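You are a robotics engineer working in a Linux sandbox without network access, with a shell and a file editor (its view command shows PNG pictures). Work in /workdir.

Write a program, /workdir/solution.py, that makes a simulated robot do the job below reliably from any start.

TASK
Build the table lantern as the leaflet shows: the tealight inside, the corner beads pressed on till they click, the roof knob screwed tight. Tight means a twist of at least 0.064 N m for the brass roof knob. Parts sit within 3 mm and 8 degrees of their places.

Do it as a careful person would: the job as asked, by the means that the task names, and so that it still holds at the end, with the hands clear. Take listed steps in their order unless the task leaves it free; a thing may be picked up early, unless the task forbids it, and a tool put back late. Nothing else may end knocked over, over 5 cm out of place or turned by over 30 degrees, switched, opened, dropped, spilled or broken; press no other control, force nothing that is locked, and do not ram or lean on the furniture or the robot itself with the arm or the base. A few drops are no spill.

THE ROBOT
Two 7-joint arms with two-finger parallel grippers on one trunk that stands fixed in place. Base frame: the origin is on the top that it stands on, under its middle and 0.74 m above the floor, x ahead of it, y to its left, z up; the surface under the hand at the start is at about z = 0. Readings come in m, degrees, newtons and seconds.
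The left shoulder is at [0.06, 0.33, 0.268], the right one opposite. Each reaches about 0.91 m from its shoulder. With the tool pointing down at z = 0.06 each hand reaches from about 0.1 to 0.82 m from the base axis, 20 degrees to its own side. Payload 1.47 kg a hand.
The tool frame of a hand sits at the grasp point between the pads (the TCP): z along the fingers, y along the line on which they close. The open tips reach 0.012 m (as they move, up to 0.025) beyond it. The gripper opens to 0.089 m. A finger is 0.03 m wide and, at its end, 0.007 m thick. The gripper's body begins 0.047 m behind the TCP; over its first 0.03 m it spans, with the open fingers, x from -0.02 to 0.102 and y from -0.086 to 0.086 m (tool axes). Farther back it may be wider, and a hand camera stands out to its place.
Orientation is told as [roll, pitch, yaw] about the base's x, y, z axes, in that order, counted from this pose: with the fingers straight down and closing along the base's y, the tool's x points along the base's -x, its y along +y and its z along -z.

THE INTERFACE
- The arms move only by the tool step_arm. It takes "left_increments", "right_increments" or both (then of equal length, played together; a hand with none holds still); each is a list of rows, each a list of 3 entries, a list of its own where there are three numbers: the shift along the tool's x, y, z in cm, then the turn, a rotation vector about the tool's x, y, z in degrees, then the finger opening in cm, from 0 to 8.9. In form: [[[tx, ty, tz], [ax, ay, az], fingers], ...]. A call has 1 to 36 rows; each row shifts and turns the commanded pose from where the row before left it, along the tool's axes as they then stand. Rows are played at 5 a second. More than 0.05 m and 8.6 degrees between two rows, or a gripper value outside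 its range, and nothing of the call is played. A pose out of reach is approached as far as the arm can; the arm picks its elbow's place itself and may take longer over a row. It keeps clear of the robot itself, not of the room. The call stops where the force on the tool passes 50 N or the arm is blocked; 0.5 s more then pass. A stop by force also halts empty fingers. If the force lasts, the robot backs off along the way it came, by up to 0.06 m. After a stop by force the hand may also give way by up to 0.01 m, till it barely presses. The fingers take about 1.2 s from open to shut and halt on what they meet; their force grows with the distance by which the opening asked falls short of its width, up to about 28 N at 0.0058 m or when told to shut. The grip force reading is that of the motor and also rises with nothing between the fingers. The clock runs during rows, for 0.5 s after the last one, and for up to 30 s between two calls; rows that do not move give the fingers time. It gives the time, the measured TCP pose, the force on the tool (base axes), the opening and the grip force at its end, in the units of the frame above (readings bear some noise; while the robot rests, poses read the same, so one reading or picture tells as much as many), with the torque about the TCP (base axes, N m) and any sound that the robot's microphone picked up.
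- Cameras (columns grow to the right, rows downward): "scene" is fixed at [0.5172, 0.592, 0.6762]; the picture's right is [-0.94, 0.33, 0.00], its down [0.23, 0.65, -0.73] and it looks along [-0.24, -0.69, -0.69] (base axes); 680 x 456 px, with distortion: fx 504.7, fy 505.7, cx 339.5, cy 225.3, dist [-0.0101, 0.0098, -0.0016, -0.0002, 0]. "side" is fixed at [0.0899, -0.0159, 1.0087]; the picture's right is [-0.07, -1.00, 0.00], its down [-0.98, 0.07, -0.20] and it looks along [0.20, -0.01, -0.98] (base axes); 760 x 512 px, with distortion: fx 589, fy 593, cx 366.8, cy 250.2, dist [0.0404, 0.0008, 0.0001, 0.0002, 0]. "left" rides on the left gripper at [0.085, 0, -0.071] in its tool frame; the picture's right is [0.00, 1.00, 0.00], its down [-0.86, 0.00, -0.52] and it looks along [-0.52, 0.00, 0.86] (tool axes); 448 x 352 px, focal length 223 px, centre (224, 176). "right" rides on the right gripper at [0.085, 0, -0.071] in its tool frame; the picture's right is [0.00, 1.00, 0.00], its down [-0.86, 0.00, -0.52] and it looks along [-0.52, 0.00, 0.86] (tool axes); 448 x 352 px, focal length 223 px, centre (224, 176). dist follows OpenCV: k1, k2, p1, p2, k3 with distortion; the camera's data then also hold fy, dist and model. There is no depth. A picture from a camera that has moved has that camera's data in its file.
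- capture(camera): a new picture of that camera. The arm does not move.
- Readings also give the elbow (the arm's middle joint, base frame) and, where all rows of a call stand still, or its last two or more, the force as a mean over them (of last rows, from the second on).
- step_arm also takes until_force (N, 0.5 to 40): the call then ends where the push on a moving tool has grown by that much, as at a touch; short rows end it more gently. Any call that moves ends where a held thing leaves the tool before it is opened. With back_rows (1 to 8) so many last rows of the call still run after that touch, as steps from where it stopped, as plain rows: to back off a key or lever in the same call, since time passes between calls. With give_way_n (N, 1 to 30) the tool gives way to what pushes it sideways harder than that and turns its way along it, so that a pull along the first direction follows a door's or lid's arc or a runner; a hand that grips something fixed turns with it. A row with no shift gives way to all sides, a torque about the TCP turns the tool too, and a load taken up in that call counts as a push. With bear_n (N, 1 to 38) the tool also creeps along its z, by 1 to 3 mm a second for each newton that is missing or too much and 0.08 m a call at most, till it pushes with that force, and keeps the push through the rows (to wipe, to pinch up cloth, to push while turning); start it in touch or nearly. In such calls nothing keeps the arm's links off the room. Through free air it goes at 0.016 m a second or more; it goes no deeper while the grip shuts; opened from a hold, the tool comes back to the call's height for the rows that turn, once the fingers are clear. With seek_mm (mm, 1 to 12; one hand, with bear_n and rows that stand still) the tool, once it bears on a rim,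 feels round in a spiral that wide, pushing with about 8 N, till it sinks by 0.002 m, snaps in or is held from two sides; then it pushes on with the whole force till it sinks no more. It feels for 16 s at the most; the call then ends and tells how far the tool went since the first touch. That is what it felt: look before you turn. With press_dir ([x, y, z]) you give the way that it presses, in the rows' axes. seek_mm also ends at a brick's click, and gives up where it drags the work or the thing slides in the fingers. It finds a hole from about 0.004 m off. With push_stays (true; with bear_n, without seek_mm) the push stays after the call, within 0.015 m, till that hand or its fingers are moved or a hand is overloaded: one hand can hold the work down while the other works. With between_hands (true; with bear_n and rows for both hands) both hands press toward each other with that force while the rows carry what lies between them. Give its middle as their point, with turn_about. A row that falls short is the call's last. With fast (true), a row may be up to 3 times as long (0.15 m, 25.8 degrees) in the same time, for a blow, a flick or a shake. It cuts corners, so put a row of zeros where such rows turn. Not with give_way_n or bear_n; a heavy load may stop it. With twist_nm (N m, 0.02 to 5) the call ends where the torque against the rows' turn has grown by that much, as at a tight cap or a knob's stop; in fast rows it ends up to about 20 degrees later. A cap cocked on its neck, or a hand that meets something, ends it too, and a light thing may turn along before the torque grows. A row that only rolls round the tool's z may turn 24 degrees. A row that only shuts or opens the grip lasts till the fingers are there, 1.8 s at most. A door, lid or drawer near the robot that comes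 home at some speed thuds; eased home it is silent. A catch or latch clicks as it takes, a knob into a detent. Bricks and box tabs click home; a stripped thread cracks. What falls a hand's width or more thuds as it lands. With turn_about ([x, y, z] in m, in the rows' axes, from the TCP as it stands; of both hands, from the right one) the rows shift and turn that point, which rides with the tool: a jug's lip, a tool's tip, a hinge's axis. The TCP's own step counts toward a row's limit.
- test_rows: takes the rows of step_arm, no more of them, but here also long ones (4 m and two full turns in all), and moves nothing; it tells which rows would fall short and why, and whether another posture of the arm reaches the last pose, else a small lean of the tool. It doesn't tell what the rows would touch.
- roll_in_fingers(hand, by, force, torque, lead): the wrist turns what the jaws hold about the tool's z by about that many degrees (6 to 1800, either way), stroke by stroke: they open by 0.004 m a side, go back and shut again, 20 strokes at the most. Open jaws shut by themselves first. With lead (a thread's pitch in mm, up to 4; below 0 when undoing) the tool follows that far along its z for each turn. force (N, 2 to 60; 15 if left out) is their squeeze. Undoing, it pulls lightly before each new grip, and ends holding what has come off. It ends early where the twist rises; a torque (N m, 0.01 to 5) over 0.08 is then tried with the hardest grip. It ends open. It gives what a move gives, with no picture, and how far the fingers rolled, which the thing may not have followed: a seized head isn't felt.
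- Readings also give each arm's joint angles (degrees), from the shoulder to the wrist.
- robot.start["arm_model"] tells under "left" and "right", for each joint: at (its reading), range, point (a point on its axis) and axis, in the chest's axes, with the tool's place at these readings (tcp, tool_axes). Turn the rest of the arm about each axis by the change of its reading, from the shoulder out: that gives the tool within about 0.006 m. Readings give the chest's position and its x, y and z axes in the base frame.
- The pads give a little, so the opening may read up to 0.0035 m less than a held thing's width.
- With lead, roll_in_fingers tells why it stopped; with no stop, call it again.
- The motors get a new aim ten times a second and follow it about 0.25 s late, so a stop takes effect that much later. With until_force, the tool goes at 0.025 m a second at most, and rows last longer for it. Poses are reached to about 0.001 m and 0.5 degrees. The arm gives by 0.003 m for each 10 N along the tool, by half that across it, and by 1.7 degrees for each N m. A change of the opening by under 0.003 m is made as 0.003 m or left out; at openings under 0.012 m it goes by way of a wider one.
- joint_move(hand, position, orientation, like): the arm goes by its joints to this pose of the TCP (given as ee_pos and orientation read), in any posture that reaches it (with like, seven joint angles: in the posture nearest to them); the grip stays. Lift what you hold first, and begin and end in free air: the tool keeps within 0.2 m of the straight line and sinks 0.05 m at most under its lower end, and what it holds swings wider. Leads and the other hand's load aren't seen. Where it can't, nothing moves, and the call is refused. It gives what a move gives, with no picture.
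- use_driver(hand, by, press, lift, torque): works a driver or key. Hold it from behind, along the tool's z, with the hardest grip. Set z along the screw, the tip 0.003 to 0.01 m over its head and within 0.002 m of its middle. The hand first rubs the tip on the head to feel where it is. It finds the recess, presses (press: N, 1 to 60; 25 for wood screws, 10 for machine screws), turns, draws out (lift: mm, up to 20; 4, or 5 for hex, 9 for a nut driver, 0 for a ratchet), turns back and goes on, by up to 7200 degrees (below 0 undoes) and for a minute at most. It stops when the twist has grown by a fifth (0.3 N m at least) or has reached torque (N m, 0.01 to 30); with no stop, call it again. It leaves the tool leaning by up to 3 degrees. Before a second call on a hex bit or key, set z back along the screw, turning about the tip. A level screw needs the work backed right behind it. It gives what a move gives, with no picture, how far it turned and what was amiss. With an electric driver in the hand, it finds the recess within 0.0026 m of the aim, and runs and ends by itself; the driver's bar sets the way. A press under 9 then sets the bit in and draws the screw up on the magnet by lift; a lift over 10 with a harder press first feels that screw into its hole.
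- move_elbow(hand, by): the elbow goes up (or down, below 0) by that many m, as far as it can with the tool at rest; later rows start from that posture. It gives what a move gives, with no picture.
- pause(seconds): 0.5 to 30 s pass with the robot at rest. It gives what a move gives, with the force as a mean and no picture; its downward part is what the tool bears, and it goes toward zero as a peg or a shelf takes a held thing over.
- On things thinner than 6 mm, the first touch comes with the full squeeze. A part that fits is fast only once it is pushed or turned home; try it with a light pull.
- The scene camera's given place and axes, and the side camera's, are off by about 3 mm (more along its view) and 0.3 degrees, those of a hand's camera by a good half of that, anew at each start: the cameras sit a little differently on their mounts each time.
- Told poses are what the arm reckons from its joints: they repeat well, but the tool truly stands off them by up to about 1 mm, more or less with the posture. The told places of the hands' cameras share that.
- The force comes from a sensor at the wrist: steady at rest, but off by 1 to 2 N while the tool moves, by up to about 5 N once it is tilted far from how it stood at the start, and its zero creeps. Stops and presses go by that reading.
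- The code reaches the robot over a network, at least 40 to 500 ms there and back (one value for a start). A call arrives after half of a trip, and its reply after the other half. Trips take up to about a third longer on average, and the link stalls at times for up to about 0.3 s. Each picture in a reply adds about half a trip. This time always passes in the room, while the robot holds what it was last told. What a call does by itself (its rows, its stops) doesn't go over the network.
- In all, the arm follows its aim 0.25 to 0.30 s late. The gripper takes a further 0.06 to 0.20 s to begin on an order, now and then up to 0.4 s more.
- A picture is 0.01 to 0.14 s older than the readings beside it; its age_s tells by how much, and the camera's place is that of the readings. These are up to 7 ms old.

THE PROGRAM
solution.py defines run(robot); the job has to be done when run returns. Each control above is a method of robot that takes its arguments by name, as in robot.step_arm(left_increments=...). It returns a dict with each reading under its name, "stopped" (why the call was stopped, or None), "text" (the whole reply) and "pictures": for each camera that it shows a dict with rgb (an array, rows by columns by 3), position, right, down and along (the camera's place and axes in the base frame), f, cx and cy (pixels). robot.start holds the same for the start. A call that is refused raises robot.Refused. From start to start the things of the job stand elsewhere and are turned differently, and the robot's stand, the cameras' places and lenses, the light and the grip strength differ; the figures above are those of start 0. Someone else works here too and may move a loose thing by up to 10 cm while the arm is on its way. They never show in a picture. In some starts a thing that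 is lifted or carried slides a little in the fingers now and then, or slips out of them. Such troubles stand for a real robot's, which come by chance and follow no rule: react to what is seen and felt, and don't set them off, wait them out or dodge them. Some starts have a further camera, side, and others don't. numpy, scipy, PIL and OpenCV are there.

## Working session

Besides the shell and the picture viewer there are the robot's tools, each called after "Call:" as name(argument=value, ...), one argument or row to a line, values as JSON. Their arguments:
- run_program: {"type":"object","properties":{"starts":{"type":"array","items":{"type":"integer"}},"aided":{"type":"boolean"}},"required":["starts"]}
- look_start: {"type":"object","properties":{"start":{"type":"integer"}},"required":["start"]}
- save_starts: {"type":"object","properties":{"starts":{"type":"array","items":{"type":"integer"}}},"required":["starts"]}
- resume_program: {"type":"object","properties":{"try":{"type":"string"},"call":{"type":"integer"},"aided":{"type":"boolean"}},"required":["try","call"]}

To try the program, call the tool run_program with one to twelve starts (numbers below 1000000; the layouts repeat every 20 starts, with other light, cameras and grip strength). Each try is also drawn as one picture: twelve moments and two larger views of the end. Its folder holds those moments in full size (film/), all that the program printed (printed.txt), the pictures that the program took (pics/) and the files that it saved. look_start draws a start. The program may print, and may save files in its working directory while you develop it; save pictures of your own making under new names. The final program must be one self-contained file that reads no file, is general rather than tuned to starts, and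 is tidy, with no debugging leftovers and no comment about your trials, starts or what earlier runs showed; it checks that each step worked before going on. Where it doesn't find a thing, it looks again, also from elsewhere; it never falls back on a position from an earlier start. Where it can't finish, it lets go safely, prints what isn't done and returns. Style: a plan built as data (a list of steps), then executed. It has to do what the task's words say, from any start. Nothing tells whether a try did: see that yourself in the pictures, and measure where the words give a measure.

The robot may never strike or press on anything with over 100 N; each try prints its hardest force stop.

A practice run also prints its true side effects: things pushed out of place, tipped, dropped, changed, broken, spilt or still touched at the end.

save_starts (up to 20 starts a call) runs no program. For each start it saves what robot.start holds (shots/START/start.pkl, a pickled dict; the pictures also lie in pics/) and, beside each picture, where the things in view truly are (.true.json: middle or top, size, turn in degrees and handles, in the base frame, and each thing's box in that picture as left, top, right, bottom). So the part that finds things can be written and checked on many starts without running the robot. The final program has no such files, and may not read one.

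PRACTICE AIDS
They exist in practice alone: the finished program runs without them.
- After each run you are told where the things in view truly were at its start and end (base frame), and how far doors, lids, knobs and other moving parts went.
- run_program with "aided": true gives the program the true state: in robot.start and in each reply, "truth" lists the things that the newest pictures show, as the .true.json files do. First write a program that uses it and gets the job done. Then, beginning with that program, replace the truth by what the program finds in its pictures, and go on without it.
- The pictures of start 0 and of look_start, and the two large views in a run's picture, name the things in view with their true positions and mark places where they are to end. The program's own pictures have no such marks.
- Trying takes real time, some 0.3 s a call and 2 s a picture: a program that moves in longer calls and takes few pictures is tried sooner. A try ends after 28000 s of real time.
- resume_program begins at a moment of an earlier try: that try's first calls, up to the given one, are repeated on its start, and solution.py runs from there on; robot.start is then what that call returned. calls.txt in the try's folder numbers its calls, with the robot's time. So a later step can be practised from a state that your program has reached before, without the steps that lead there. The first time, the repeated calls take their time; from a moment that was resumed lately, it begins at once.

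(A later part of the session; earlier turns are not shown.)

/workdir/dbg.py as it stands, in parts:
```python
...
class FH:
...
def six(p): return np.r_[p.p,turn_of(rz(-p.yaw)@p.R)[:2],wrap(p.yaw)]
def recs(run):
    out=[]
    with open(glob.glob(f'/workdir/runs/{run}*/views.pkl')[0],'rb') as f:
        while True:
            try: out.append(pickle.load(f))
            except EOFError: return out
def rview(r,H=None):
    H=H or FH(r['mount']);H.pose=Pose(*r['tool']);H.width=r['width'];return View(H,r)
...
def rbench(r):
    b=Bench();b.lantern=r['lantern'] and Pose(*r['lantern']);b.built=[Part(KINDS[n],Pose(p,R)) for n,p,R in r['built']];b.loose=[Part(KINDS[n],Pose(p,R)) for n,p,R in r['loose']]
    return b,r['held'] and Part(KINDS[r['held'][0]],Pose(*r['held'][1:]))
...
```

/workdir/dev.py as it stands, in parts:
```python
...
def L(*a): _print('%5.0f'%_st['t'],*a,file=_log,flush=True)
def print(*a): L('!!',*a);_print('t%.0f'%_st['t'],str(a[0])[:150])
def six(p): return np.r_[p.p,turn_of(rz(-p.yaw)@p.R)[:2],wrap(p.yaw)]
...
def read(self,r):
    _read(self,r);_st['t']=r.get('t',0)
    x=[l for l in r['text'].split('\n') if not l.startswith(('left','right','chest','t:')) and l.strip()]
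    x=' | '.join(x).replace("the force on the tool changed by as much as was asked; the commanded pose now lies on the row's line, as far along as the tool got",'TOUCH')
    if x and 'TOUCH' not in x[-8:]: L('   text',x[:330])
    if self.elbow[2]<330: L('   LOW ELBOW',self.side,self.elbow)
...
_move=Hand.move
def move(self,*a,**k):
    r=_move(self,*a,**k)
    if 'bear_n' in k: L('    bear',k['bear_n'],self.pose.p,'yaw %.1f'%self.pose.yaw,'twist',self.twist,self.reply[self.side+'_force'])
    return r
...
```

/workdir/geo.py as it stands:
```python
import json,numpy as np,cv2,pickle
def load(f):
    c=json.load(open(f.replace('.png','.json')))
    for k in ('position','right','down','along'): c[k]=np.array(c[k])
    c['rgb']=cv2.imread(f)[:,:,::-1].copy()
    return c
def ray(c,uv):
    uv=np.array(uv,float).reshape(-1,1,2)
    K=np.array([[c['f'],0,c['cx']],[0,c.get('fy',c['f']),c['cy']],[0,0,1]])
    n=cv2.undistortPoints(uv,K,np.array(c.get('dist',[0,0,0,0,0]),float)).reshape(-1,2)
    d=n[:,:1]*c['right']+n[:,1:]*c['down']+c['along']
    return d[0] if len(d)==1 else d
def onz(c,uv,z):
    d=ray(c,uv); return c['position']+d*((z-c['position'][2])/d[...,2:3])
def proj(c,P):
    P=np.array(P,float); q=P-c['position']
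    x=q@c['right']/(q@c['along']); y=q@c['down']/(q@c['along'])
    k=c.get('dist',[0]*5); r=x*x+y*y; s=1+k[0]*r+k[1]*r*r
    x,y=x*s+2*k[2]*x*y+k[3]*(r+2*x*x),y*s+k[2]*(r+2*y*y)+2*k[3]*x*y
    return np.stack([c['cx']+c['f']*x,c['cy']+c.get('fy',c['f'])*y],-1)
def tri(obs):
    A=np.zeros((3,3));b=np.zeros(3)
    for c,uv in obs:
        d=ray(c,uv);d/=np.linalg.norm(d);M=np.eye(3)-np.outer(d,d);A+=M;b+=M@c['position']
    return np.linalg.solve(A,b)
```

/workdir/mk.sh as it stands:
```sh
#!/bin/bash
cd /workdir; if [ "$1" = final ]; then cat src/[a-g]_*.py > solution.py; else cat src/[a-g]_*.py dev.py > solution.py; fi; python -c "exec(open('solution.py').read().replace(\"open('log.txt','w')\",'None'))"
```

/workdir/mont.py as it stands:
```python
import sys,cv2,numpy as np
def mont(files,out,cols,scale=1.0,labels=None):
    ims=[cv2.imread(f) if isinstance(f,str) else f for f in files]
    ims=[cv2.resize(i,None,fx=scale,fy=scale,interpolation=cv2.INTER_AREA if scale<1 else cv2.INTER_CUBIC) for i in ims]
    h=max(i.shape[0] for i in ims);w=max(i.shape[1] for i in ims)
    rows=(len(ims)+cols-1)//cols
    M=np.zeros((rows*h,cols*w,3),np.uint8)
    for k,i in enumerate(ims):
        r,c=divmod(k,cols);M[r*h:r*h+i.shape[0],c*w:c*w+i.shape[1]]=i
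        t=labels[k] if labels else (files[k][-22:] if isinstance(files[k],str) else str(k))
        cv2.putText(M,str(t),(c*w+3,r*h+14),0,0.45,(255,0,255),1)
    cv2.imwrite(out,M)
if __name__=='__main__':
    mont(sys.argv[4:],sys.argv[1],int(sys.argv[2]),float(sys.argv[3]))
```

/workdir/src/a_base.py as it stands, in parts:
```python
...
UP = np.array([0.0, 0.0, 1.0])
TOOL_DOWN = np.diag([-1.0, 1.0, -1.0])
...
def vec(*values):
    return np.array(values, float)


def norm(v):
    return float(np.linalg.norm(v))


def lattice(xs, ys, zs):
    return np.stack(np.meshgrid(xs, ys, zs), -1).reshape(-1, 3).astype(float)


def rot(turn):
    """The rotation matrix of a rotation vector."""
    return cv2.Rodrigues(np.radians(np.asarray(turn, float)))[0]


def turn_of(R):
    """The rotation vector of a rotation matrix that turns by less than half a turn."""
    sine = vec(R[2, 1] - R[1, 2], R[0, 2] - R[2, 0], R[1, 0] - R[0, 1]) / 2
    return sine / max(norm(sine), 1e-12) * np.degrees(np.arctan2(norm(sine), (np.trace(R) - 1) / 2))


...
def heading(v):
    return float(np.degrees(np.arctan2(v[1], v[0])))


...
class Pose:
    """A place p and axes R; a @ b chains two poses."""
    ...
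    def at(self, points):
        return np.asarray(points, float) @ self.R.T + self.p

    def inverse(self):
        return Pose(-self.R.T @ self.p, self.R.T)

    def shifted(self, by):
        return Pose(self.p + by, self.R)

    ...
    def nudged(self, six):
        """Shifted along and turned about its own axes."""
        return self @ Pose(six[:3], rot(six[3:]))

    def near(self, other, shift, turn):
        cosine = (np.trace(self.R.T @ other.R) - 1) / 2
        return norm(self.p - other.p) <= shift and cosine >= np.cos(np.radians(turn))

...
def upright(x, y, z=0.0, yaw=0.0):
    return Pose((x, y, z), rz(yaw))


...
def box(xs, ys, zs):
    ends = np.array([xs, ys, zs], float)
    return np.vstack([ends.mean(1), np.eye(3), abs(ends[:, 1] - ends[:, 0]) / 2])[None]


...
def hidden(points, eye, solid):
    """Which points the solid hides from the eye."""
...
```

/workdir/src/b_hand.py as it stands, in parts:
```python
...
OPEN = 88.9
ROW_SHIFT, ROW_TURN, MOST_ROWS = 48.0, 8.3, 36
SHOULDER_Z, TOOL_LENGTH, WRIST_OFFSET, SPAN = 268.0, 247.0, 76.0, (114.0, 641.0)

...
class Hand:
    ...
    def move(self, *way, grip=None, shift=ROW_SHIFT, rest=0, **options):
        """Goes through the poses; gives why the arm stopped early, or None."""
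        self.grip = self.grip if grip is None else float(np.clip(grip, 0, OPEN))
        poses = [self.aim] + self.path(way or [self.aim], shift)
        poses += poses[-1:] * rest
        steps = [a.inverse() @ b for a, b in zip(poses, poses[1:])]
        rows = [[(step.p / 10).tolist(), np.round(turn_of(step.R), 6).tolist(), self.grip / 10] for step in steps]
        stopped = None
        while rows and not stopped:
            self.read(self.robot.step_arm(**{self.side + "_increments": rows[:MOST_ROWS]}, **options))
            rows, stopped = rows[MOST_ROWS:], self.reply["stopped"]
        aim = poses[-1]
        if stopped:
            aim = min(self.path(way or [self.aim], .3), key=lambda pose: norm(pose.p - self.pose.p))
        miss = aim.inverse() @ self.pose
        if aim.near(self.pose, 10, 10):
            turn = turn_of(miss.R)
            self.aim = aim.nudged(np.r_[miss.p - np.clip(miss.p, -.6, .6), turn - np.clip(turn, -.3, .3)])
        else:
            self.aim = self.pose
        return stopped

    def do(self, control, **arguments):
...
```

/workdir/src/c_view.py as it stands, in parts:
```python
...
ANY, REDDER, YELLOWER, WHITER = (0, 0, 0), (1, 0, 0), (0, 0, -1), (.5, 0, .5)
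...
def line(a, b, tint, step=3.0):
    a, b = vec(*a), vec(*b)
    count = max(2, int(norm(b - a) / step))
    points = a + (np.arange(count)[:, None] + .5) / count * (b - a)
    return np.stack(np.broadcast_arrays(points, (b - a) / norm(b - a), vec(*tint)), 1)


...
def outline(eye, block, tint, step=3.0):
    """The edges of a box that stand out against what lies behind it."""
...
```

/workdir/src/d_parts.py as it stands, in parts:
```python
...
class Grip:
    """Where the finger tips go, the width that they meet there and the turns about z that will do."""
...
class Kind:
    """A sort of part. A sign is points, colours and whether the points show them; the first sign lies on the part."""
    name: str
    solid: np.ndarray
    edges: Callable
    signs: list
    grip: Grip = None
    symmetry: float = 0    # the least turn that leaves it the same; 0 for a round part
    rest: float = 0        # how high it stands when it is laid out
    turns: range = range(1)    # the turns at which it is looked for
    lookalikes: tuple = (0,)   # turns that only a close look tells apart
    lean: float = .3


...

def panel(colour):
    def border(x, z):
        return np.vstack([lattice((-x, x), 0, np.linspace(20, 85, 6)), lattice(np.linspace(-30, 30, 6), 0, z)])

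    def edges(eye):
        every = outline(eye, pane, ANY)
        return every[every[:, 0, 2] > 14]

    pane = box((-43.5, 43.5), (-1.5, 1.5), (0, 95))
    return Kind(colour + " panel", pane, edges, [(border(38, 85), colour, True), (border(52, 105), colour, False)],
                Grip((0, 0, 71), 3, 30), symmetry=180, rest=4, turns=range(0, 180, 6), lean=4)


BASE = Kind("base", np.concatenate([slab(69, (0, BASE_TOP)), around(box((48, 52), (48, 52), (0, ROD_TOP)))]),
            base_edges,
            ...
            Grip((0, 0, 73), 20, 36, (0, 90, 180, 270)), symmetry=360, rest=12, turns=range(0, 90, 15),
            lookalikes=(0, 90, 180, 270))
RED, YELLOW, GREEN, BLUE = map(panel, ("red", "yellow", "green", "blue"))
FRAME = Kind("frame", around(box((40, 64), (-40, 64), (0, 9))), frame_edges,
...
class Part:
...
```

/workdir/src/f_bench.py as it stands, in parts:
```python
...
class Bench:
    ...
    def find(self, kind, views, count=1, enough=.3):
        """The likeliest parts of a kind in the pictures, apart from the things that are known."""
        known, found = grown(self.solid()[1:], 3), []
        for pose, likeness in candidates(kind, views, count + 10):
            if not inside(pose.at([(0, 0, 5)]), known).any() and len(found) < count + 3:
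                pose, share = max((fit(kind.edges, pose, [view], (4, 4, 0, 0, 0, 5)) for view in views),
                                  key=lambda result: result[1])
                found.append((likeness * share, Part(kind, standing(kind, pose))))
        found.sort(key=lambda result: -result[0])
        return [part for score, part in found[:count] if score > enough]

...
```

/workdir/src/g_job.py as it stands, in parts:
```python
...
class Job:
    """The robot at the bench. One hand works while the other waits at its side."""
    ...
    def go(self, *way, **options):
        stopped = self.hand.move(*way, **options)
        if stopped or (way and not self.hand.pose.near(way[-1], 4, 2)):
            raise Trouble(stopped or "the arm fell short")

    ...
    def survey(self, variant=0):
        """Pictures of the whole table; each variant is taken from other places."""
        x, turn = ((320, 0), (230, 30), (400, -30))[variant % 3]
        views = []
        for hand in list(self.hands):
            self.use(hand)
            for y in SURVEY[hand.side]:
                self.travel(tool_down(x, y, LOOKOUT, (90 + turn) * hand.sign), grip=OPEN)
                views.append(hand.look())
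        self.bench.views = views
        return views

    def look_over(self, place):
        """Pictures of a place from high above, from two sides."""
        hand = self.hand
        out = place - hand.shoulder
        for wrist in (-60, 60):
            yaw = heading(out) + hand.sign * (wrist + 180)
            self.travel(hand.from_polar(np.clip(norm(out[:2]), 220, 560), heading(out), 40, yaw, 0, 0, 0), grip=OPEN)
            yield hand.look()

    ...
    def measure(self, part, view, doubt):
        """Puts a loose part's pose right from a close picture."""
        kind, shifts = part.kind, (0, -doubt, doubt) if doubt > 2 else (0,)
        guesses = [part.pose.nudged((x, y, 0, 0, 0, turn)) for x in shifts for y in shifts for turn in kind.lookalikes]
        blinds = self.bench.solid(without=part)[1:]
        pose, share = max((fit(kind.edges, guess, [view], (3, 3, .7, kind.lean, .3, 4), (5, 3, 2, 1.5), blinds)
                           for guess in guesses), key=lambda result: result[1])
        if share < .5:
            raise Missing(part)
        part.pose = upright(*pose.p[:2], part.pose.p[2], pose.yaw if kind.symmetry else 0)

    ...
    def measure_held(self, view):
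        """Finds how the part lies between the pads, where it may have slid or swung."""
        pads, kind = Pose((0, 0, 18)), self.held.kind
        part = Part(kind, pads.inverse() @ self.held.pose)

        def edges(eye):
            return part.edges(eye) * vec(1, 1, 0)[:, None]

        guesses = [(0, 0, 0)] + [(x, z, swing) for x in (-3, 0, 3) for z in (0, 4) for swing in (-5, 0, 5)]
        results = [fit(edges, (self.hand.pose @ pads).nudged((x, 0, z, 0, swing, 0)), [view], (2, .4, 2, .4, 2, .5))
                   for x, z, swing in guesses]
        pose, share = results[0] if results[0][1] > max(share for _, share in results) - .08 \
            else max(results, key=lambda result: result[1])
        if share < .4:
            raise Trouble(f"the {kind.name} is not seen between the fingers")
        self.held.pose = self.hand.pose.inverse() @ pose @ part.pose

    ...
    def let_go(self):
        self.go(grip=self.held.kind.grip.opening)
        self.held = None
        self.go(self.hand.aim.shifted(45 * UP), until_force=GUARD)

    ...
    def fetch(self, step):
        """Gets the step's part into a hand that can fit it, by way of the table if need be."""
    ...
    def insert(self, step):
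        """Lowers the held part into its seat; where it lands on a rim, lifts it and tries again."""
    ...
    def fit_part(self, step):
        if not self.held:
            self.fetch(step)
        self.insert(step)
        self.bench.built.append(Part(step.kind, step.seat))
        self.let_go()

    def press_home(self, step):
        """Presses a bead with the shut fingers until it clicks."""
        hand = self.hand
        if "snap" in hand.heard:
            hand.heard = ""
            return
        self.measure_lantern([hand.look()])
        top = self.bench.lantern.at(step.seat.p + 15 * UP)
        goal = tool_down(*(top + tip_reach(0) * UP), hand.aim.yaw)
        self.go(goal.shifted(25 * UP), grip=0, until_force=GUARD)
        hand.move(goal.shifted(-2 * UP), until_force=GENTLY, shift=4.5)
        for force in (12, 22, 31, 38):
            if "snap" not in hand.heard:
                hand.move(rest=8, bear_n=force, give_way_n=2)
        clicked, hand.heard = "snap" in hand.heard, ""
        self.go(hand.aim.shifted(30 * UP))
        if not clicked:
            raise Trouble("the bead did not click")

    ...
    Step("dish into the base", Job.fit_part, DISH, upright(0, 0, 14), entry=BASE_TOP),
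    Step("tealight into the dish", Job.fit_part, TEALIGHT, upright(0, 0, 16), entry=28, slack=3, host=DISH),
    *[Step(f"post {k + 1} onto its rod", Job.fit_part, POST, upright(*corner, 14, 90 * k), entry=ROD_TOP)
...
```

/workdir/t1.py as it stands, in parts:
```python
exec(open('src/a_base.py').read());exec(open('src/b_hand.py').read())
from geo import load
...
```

View /workdir/v/a.png

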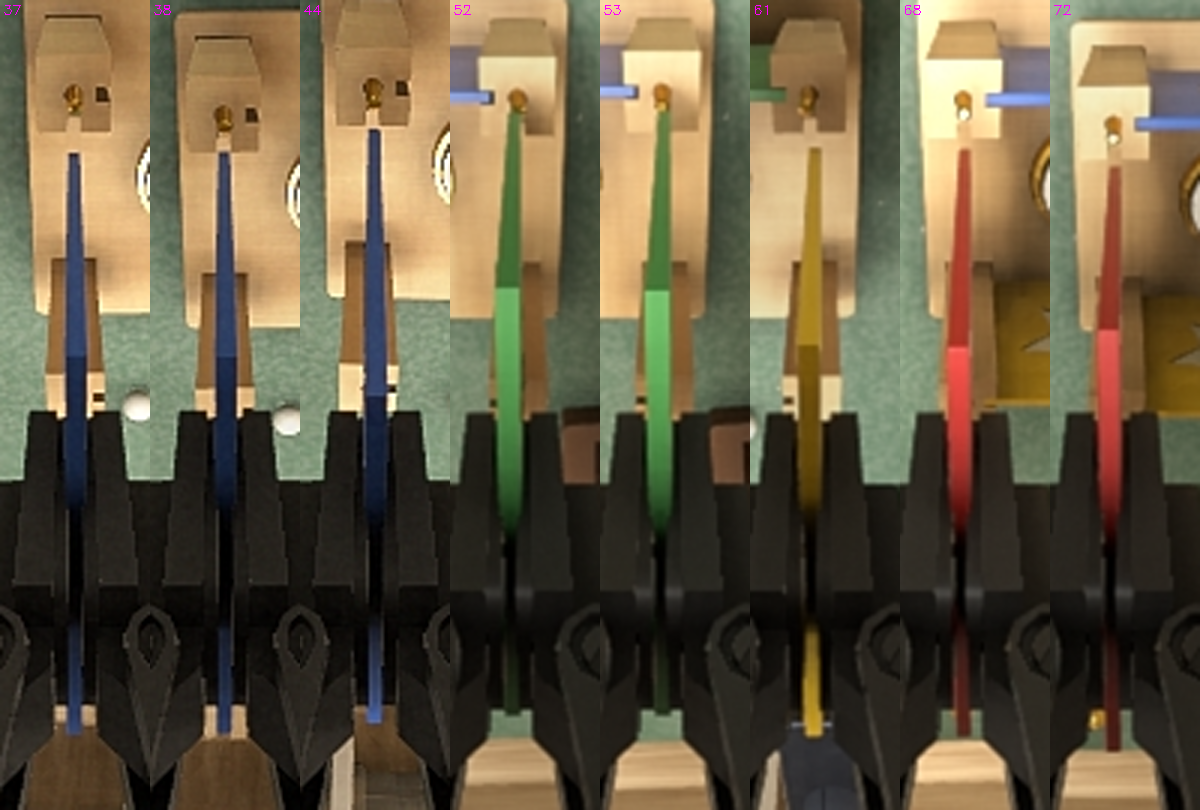

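```bash
cd /workdir && python - <<'E'
import re
p='src/d_parts.py';s=open(p).read()
s=s.replace("""    lookalikes: tuple = (0,)   # turns that only a close look tells apart
    lean: float = .3
""","""    stances: tuple = ((0, 0, 0),)   # turns that only a close look tells apart
    lean: float = .3
    sunk: float = -1       # how deep it stands in its rack

    def edges_in_rack(self, eye):
        edges = self.edges(eye)
        return edges[edges[:, 0, 2] > self.sunk]
""")
s=s.replace("""        every = outline(eye, pane, ANY)
        return every[every[:, 0, 2] > 14]

    pane = box((-43.5, 43.5), (-1.5, 1.5), (0, 95))
""","""        return np.concatenate([outline(eye, pane, ANY, 6), tips[~hidden(tips[:, 0], eye, pane)]])

    pane = box((-43.5, 43.5), (-1.5, 1.5), (0, 95))
    tips = np.concatenate([line((x, -.3, z), (x, .3, z), ANY, .07) for x in (-43.5, 43.5) for z in (0, 95)])
""")
s=s.replace("""symmetry=180, rest=4, turns=range(0, 180, 6), lean=4)""","""symmetry=180, rest=4, turns=range(0, 180, 6),
                stances=((0, 0, 0), (4, 0, 0), (-4, 0, 0)), lean=2, sunk=12)""")
s=s.replace("lookalikes=(0, 90, 180, 270))","stances=tuple((0, 0, turn) for turn in (0, 90, 180, 270)))")
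open(p,'w').write(s)
p='src/f_bench.py';s=open(p).read()
s=s.replace("fit(kind.edges, pose, [view], (4, 4, 0, 0, 0, 5))","fit(kind.edges_in_rack, pose, [view], (4, 4, 0, kind.lean, 0, 5))")
open(p,'w').write(s)
p='src/g_job.py';s=open(p).read()
s=s.replace("part.pose.nudged((x, y, 0, 0, 0, turn)) for x in shifts for y in shifts for turn in kind.lookalikes]","part.pose.nudged((x, y, 0, *turn)) for x in shifts for y in shifts for turn in kind.stances]")
s=s.replace("fit(kind.edges, guess, [view], (3, 3, .7,","fit(kind.edges_in_rack, guess, [view], (3, 3, .7,")
open(p,'w').write(s)
E
sed -i 's/\[a-f\]_/[a-g]_/' dbg.py
cat >> dbg.py <<'E'
def rjob(r,mount=None):
    j=Job.__new__(Job);v=rview(r,FH(mount) if mount is not None else None);j.hands=[v.hand];j.bench,j.held=rbench(r);return j,v
_fit0=fit;SH=[]
def fit(*a,**k):
    r=_fit0(*a,**k);SH.append((r[1],r[0]));return r
def best(): return max(SH,key=lambda a:a[0])
E
cat > t.py <<'E'
from dbg import *
R=recs('024')
for i in (35,36,46,47,50,51,55,56,59,60,62,63,66,67):
    j,v=rjob(R[i]);p=[p for p in j.bench.loose if p.kind.name[:3]==R[i]['tag'][:3]][0];SH.clear();t=time.time()
    try: j.measure(p,v,4)
    except Trouble: pass
    s,P=best();print(i,p.kind.name,'%.2f'%s,six(P),P.at((0,0,47.5)),'%.1fs'%(time.time()-t))
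for i in (37,38,39,40,43,44,45,52,53,54,61,68,69,70,71,72):
    j,v=rjob(R[i]);SH.clear();b=j.held.pose
    try: j.measure_held(v)
    except Trouble: pass
    s,P=best();h=j.held.pose;print(i,'%.2f first %.2f'%(s,SH[0][0]),b.p,h.p,h.R[:,2]*57.3)
E
OMP_NUM_THREADS=1 python t.py
```

```text
35 blue panel 0.75 [ 415.53 -160.42    4.35   -0.65   -0.09   90.71] [ 414.99 -160.5    51.84] 0.3s
36 blue panel 0.95 [ 416.69 -156.29    4.71   -3.08   -0.19   89.83] [ 414.14 -156.44   52.14] 0.3s
46 green panel 0.95 [ 497.71 -272.58    3.8    -3.94   -0.07   90.22] [ 494.45 -272.65   51.19] 0.3s
47 green panel 0.97 [ 497.56 -271.7     3.13   -3.89   -0.17   90.42] [ 494.34 -271.87   50.52] 0.3s
50 green panel 0.97 [ 497.36 -272.71    4.13   -3.72   -0.14   91.14] [ 494.28 -272.88   51.53] 0.3s
51 green panel 0.82 [ 497.31 -267.41    4.57   -0.58   -0.18   91.14] [ 496.83 -267.57   52.06] 0.3s
55 yellow panel 1.00 [ 417.6  -272.8     3.67   -3.72    0.     90.63] [ 414.52 -272.83   51.07] 0.3s
56 yellow panel 0.97 [ 417.4  -272.52    3.84   -3.54   -0.02   90.71] [ 414.46 -272.57   51.25] 0.3s
59 yellow panel 0.97 [ 417.86 -273.52    3.94   -3.74    0.05   90.53] [ 414.76 -273.51   51.33] 0.3s
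60 yellow panel 0.91 [ 417.86 -273.9     4.54   -3.63   -0.13   90.52] [ 414.85 -274.03   51.94] 0.3s
62 red panel 0.97 [ 494.43 -156.09    3.8    -5.7     0.34   92.02] [ 489.7  -155.98   51.06] 0.3s
63 red panel 0.64 [ 496.15 -156.86    4.89   -5.15   -0.24   88.83] [ 491.89 -156.97   52.2 ] 0.3s
66 red panel 0.97 [ 494.34 -155.67    4.19   -5.52   -0.02   92.05] [ 489.78 -155.86   51.46] 0.3s
67 red panel 0.68 [ 486.08 -156.49    4.02   -0.62   -0.03   91.58] [ 485.57 -156.52   51.52] 0.3s
37 0.89 first 0.82 [ 0.69  0.73 95.2 ] [-2.99  0.4  94.35] [  1.16  -0.07 -57.29]
38 0.97 first 0.97 [-3.37  0.35 94.62] [-2.42  0.14 94.62] [ -0.5  -0.  -57.3]
39 0.92 first 0.92 [-4.2   0.12 95.39] [ 0.02  0.3  93.82] [ -2.06   0.   -57.26]
40 0.82 first 0.82 [-4.09  0.17 95.77] [ 1.01  0.19 93.82] [ -2.19   0.04 -57.26]
43 0.93 first 0.80 [-1.83  0.51 95.84] [ 3.79  0.33 96.25] [ -6.03   0.08 -56.98]
44 0.91 first 0.81 [-0.65  0.23 96.21] [ 4.16  0.08 97.1 ] [ -7.01   0.05 -56.87]
45 0.84 first 0.66 [  9.81   0.05 101.32] [  1.64   0.34 108.43] [ -5.71   0.01 -57.02]
52 0.82 first 0.61 [-0.21  0.38 94.8 ] [-1.62 -0.2  94.71] [  4.64   0.07 -57.11]
53 0.83 first 0.61 [ 0.16 -0.33 94.64] [11.03 -0.15 93.44] [ -4.22  -0.03 -57.14]
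54 0.78 first 0.66 [ 7.31 -0.32 95.49] [ 8.34 -0.54 94.39] [  0.02  -0.11 -57.3 ]
61 0.93 first 0.91 [-1.18  1.   95.69] [-0.79  0.46 95.78] [  0.28  -0.27 -57.3 ]
68 0.86 first 0.86 [-0.96  0.53 95.9 ] [-1.07  0.27 94.9 ] [  0.56   0.01 -57.3 ]
69 0.87 first 0.49 [ 2.39  0.23 99.22] [-1.76  0.1  95.86] [  0.43  -0.17 -57.3 ]
70 0.90 first 0.72 [ 2.38  0.12 99.08] [ 2.16  0.3  98.77] [ -1.08  -0.3  -57.29]
71 0.81 first 0.46 [ 1.5   0.68 99.39] [ -8.39   0.12 103.97] [  2.58  -0.28 -57.24]
72 0.79 first 0.67 [-7.4   0.09 99.64] [ -8.64   0.12 104.02] [  2.74  -0.25 -57.23]
```

```bash
cd /workdir && python - <<'E'
p='src/d_parts.py';s=open(p).read()
a=s.index("def panel(colour):");b=s.index("BASE = Kind(")
s=s[:a]+'''def panel(colour, tint):
    def border(x, z):
        return np.vstack([lattice((-x, x), 0, np.linspace(20, 85, 6)), lattice(np.linspace(-30, 30, 6), 0, z)])

    def edges(eye):
        """Seen edge on, only its corners tell where it is, so they count five times."""
        every = outline(eye, pane, tint, 10)
        if abs(eye[0]) > 43.5:
            x = np.copysign(43.5, eye[0])
            every = np.concatenate([every, line((x, -.5, 95), (x, .5, 95), ANY)])
        return np.repeat(every, np.where(every[:, 1, 1], 5, 1), 0)

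    pane = box((-43.5, 43.5), (-1.5, 1.5), (0, 95))
    return Kind(colour + " panel", pane, edges, [(border(38, 85), colour, True), (border(52, 105), colour, False)],
                Grip((0, 0, 71), 3, 30), symmetry=180, rest=4, turns=range(0, 180, 6),
                stances=((0, 0, 0), (4, 0, 0), (-4, 0, 0)), lean=2, sunk=12, vivid=True)


'''+s[b:]
s=s.replace('''RED, YELLOW, GREEN, BLUE = map(panel, ("red", "yellow", "green", "blue"))''','''RED, YELLOW = panel("red", (1, -1, 0)), panel("yellow", (0, 1, -1))
GREEN, BLUE = panel("green", (-.5, 1, -.5)), panel("blue", (-.5, -.5, 1))''')
s=s.replace("""    sunk: float = -1       # how deep it stands in its rack
""","""    sunk: float = -1       # how deep it stands in its rack
    vivid: bool = False    # its tint stands out against anything, not just against the felt
""")
open(p,'w').write(s)
p='src/g_job.py';s=open(p).read()
s=s.replace("part.edges(eye) * vec(1, 1, 0)[:, None]","part.edges(eye) * vec(1, 1, kind.vivid)[:, None]")
s=s.replace("[(x, z, swing) for x in (-3, 0, 3) for z in (0, 4) for swing in (-5, 0, 5)]","lattice((-6, -3, 0, 3, 6), (-2, 3), (-6, -3, 0, 3, 6)).tolist()")
open(p,'w').write(s)
E
OMP_NUM_THREADS=1 python t.py
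```

```text
35 blue panel 0.95 [ 416.11 -156.12    3.73   -2.77    0.03   90.23] [ 413.81 -156.11   51.17] 0.2s
36 blue panel 1.00 [ 416.97 -156.3     4.71   -3.23   -0.17   89.93] [ 414.29 -156.44   52.13] 0.2s
46 green panel 0.68 [ 496.98 -272.68    4.02   -3.42    0.     90.36] [ 494.14 -272.69   51.44] 0.2s
47 green panel 0.84 [ 497.47 -271.67    3.21   -3.84   -0.15   90.65] [ 494.29 -271.83   50.61] 0.1s
50 green panel 1.00 [ 496.9  -272.86    4.19   -3.23   -0.1    90.89] [ 494.22 -272.98   51.62] 0.2s
51 green panel 0.77 [ 497.42 -272.02    3.83   -3.46   -0.15   90.42] [ 494.55 -272.16   51.24] 0.2s
55 yellow panel 1.00 [ 417.76 -272.76    3.31   -3.88   -0.05   90.76] [ 414.55 -272.84   50.7 ] 0.2s
56 yellow panel 0.64 [ 417.73 -272.5     3.99   -3.71    0.     90.64] [ 414.65 -272.53   51.39] 0.2s
59 yellow panel 1.00 [ 417.64 -273.45    3.99   -3.66    0.01   90.72] [ 414.61 -273.47   51.4 ] 0.2s
60 yellow panel 0.98 [ 417.72 -273.69    4.33   -3.49   -0.18   90.66] [ 414.83 -273.87   51.74] 0.2s
62 red panel 0.98 [ 494.12 -155.94    3.76   -5.72    0.29   91.73] [ 489.38 -155.85   51.03] 0.2s
63 red panel 0.98 [ 494.21 -157.1     4.8    -5.49    0.12   91.92] [ 489.67 -157.15   52.09] 0.2s
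66 red panel 0.95 [ 494.1  -155.7     4.28   -5.38   -0.05   91.83] [ 489.65 -155.89   51.57] 0.3s
67 red panel 0.86 [ 493.47 -155.36    3.99   -5.1    -0.02   91.59] [ 489.26 -155.49   51.3 ] 0.2s
37 0.95 first 0.40 [ 0.69  0.73 95.2 ] [-2.65  0.43 94.37] [ -0.21  -0.08 -57.3 ]
38 0.96 first 0.96 [-3.37  0.35 94.62] [-2.47  0.2  94.23] [ -0.36  -0.04 -57.3 ]
39 0.95 first 0.60 [-4.2   0.12 95.39] [ 0.15  0.29 93.71] [ -2.09  -0.   -57.26]
40 0.96 first 0.61 [-4.09  0.17 95.77] [ 1.24  0.17 93.8 ] [ -3.25   0.06 -57.21]
43 0.93 first 0.62 [-1.83  0.51 95.84] [ 4.26  0.31 93.39] [ -5.31   0.1  -57.05]
44 0.95 first 0.61 [-0.65  0.23 96.21] [ 4.8   0.11 92.96] [ -5.94   0.07 -56.99]
45 0.78 first 0.40 [  9.81   0.05 101.32] [  3.41   0.24 103.31] [ -8.54   0.07 -56.66]
52 0.75 first 0.52 [-0.21  0.38 94.8 ] [ 6.24  0.3  97.75] [  0.04  -0.19 -57.3 ]
53 0.90 first 0.59 [ 0.16 -0.33 94.64] [ 9.15  0.01 89.44] [  0.82   0.01 -57.29]
54 0.73 first 0.53 [ 7.31 -0.32 95.49] [ 8.5  -0.61 93.61] [  0.14  -0.06 -57.3 ]
61 0.84 first 0.80 [-1.18  1.   95.69] [-1.57  0.51 96.27] [  0.51  -0.14 -57.3 ]
68 0.96 first 0.96 [-0.96  0.53 95.9 ] [-1.38 -0.06 96.1 ] [  0.37   0.15 -57.3 ]
69 0.77 first 0.40 [ 2.39  0.23 99.22] [ -3.16  -0.32 101.99] [ -0.66  -0.05 -57.3 ]
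70 0.77 first 0.33 [ 2.38  0.12 99.08] [ -8.52   0.02 101.83] [  3.17  -0.21 -57.21]
71 0.75 first 0.30 [ 1.5   0.68 99.39] [-6.95  0.12 96.66] [  3.89  -0.22 -57.17]
72 0.78 first 0.57 [-7.4   0.09 99.64] [-7.26 -0.04 97.72] [  3.81  -0.05 -57.17]
```

```bash
cd /workdir && python - <<'E'
p='src/d_parts.py';s=open(p).read()
a=s.index("        every = outline(eye, pane, tint, 10)");b=s.index("    pane = box((-43.5")
s=s[:a]+'''        every = outline(eye, pane, tint, 10)
        tops = [line((x, -.5, 95), (x, .5, 95), ANY) for x in (-43.5, 43.5)]
        every = np.concatenate([every[(every[:, 1, 1] == 0) | (every[:, 0, 2] < 95)]] + tops)
        return np.repeat(every, np.where(every[:, 1, 1], 5, 1), 0)

'''+s[b:]
open(p,'w').write(s)
E
cat > t.py <<'E'
from dbg import *
R=recs('024')
for i in (37,38,39,40,43,44,45,52,53,54,61,68,69,70,71,72):
    out=[]
    for g in ((0,95,0),(4,97,2),(-4,93,-2)):
        j,v=rjob(R[i]);SH.clear();b=j.held.pose
        j.held.pose=Pose((g[0],.3,g[1]),rot((0,g[2],0))@TOOL_DOWN)
        try: j.measure_held(v)
        except Trouble: pass
        s,P=best();h=j.held.pose;out.append('%.2f %5.1f %5.1f %5.1f'%(s,h.p[0],h.p[2],h.R[0,2]*57.3))
    print(i,' | '.join(out))
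E
OMP_NUM_THREADS=1 python t.py
```

```text
37 0.96  -2.7  94.4  -0.2 | 0.96  -2.7  94.4  -0.2 | 0.96  -2.6  94.4  -0.2
38 0.96  -2.6  94.6  -0.4 | 0.96  -2.6  94.7  -0.4 | 0.96  -2.5  94.6  -0.4
39 0.96   0.1  93.8  -2.1 | 0.96   0.1  93.8  -2.1 | 0.96   0.2  93.7  -2.1
40 0.96   1.3  93.7  -3.2 | 0.96   1.3  93.7  -3.2 | 0.96   1.3  93.7  -3.2
43 0.95   3.7  96.6  -6.1 | 0.95   3.4  98.2  -6.5 | 0.93   4.2  93.6  -5.3
44 0.98   4.9  92.9  -6.0 | 0.96   4.8  93.0  -6.0 | 0.98   4.8  93.0  -5.9
45 0.96   5.2  93.0  -6.0 | 0.96   5.2  93.1  -6.0 | 0.81   4.5  93.4  -3.0
52 0.75   2.0  93.1   3.2 | 0.91   6.7  95.1   0.4 | 0.75   8.1  90.7  -1.7
53 0.91   8.2  94.6   0.0 | 0.91   8.2  94.6   0.0 | 0.75  -6.4  96.1   6.8
54 0.85   8.3  94.4   0.0 | 0.86   8.4  94.4   0.0 | 0.75  -1.8  90.2   6.0
61 0.90  -1.5  96.1   0.5 | 0.90  -1.5  96.1   0.5 | 0.90  -1.5  96.1   0.5
68 0.96  -1.0  94.9   0.6 | 0.96  -1.1  94.9   0.6 | 0.96  -0.3  91.6   1.1
69 0.96  -1.7  95.8   0.4 | 0.96  -1.7  95.8   0.4 | 0.96  -0.4  89.9   1.5
70 0.92  -6.7  94.6   4.3 | 0.92  -6.7  94.6   4.3 | 0.92  -6.8  94.6   4.3
71 0.92  -6.4  94.4   4.2 | 0.92  -6.4  94.5   4.2 | 0.92  -6.4  94.5   4.2
72 0.96  -5.7  92.0   4.6 | 0.96  -6.4  94.7   4.2 | 0.96  -5.7  91.9   4.6
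```

```bash
cd /workdir && python - <<'E'
p='src/g_job.py';s=open(p).read()
a=s.index("        guesses = [(0, 0, 0)] + ");b=s.index("        if share < .4:")
s=s[:a]+'''        expected = self.hand.pose @ pads
        pose, share = max((fit(edges, expected.nudged((x, 0, z, 0, swing, 0)), [view], (2, .4, 2, .4, 2, .5))
                           for x, z, swing in lattice((-6, -3, 0, 3, 6), (0, 5), (-6, -3, 0, 3, 6))),
                          key=lambda result: result[1] - .01 * norm(result[0].p - expected.p))
'''+s[b:]
s=s.replace("""(90 + turn) * hand.sign), grip=OPEN)""","""(90 + turn) * hand.sign), grip=None if self.held else OPEN)""")
s=s.replace("""heading(out), 40, yaw, 0, 0, 0), grip=OPEN)""","""heading(out), 40, yaw, 0, 0, 0),
                        grip=None if self.held else OPEN)""")
s=s.replace("""        self.go(hand.aim.shifted(30 * UP))
        if not clicked""","""        hand.move(rest=3, bear_n=1, give_way_n=2)
        hand.move(hand.aim.shifted(30 * UP))
        if not clicked""")
s=s.replace("""        hand = self.hand
        if not self.held:
            self.fetch(step)
        hand = self.hand
""","""        if not self.held:
            self.fetch(step)
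        hand = self.hand
""")
s=s.replace("TEALIGHT, upright(0, 0, 16), entry=28, slack=3","TEALIGHT, upright(0, 0, 17), entry=28, slack=2.5")
s=s.replace("""        self.bench.built.append(Part(step.kind, step.seat))
        self.let_go()

    def stand_back""","""        self.bench.built.append(Part(step.kind, step.seat))
        hand.move(grip=step.kind.grip.opening)
        hand.move(hand.aim.shifted(45 * UP))
        self.held = None

    def stand_back""")
s=s.replace("""        if not self.held:
            self.fetch(step)
        self.insert(step)
""","""        if not self.held:
            self.fetch(step)
        self.hand.heard = ""
        self.insert(step)
""")
open(p,'w').write(s)
p='src/b_hand.py';s=open(p).read()
a=s.index("        miss = aim.inverse() @ self.pose");b=s.index("        return stopped")
s=s[:a]+'''        if aim.near(self.pose, 10, 10):
            miss = aim.inverse() @ self.pose
            miss = np.r_[miss.p, turn_of(miss.R)]
            self.aim = aim.nudged(miss - np.clip(miss, -SCATTER, SCATTER) * (1 - TRUST * bool(way)))
        else:
            self.aim = self.pose
'''+s[b:]
s=s.replace("""SHOULDER_Z, TOOL""","""SCATTER, TRUST = vec(.7, .7, .7, .4, .4, .4), vec(.25, .25, .25, .08, .08, .08)
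SHOULDER_Z, TOOL""")
open(p,'w').write(s)
s=open('dev.py').read()
s=s.replace("""    r=_move(self,*a,**k)
""","""    a0=self.aim;w0=self.width
    r=_move(self,*a,**k)
    with open('moves.pkl','ab') as f: pickle.dump(dict(t=_st['t'],side=self.side,a0=(a0.p,a0.R),goal=a and (a[-1].p,a[-1].R),pose=(self.pose.p,self.pose.R),stopped=r,k=k,F=self.reply[self.side+'_force'],T=self.reply[self.side+'_ft_torque'],w=self.width,G=self.reply[self.side+'_grip_force'],q=self.joints,elb=self.elbow,held=_st['job'].held and _st['job'].held.kind.name),f)
""")
s=s.replace("_print('t%.0f'%_st['t'],str(a[0])[:150])","_print('t%.0f'%_st['t'],str(a[0])[:75]) if str(a[0])[:3] in('Not','The') else 0")
open('dev.py','w').write(s)
E
OMP_NUM_THREADS=1 python t.py | head -3; ./mk.sh
```

```text
37 0.96  -2.7  94.4  -0.2 | 0.96  -2.8  94.5  -0.2 | 0.96  -2.6  94.4  -0.2
38 0.96  -2.6  94.7  -0.4 | 0.98  -2.6  94.7  -0.4 | 0.96  -2.5  94.6  -0.4
39 0.96   0.1  93.8  -2.1 | 0.96   0.1  93.9  -2.1 | 0.96   0.2  93.8  -2.1
```

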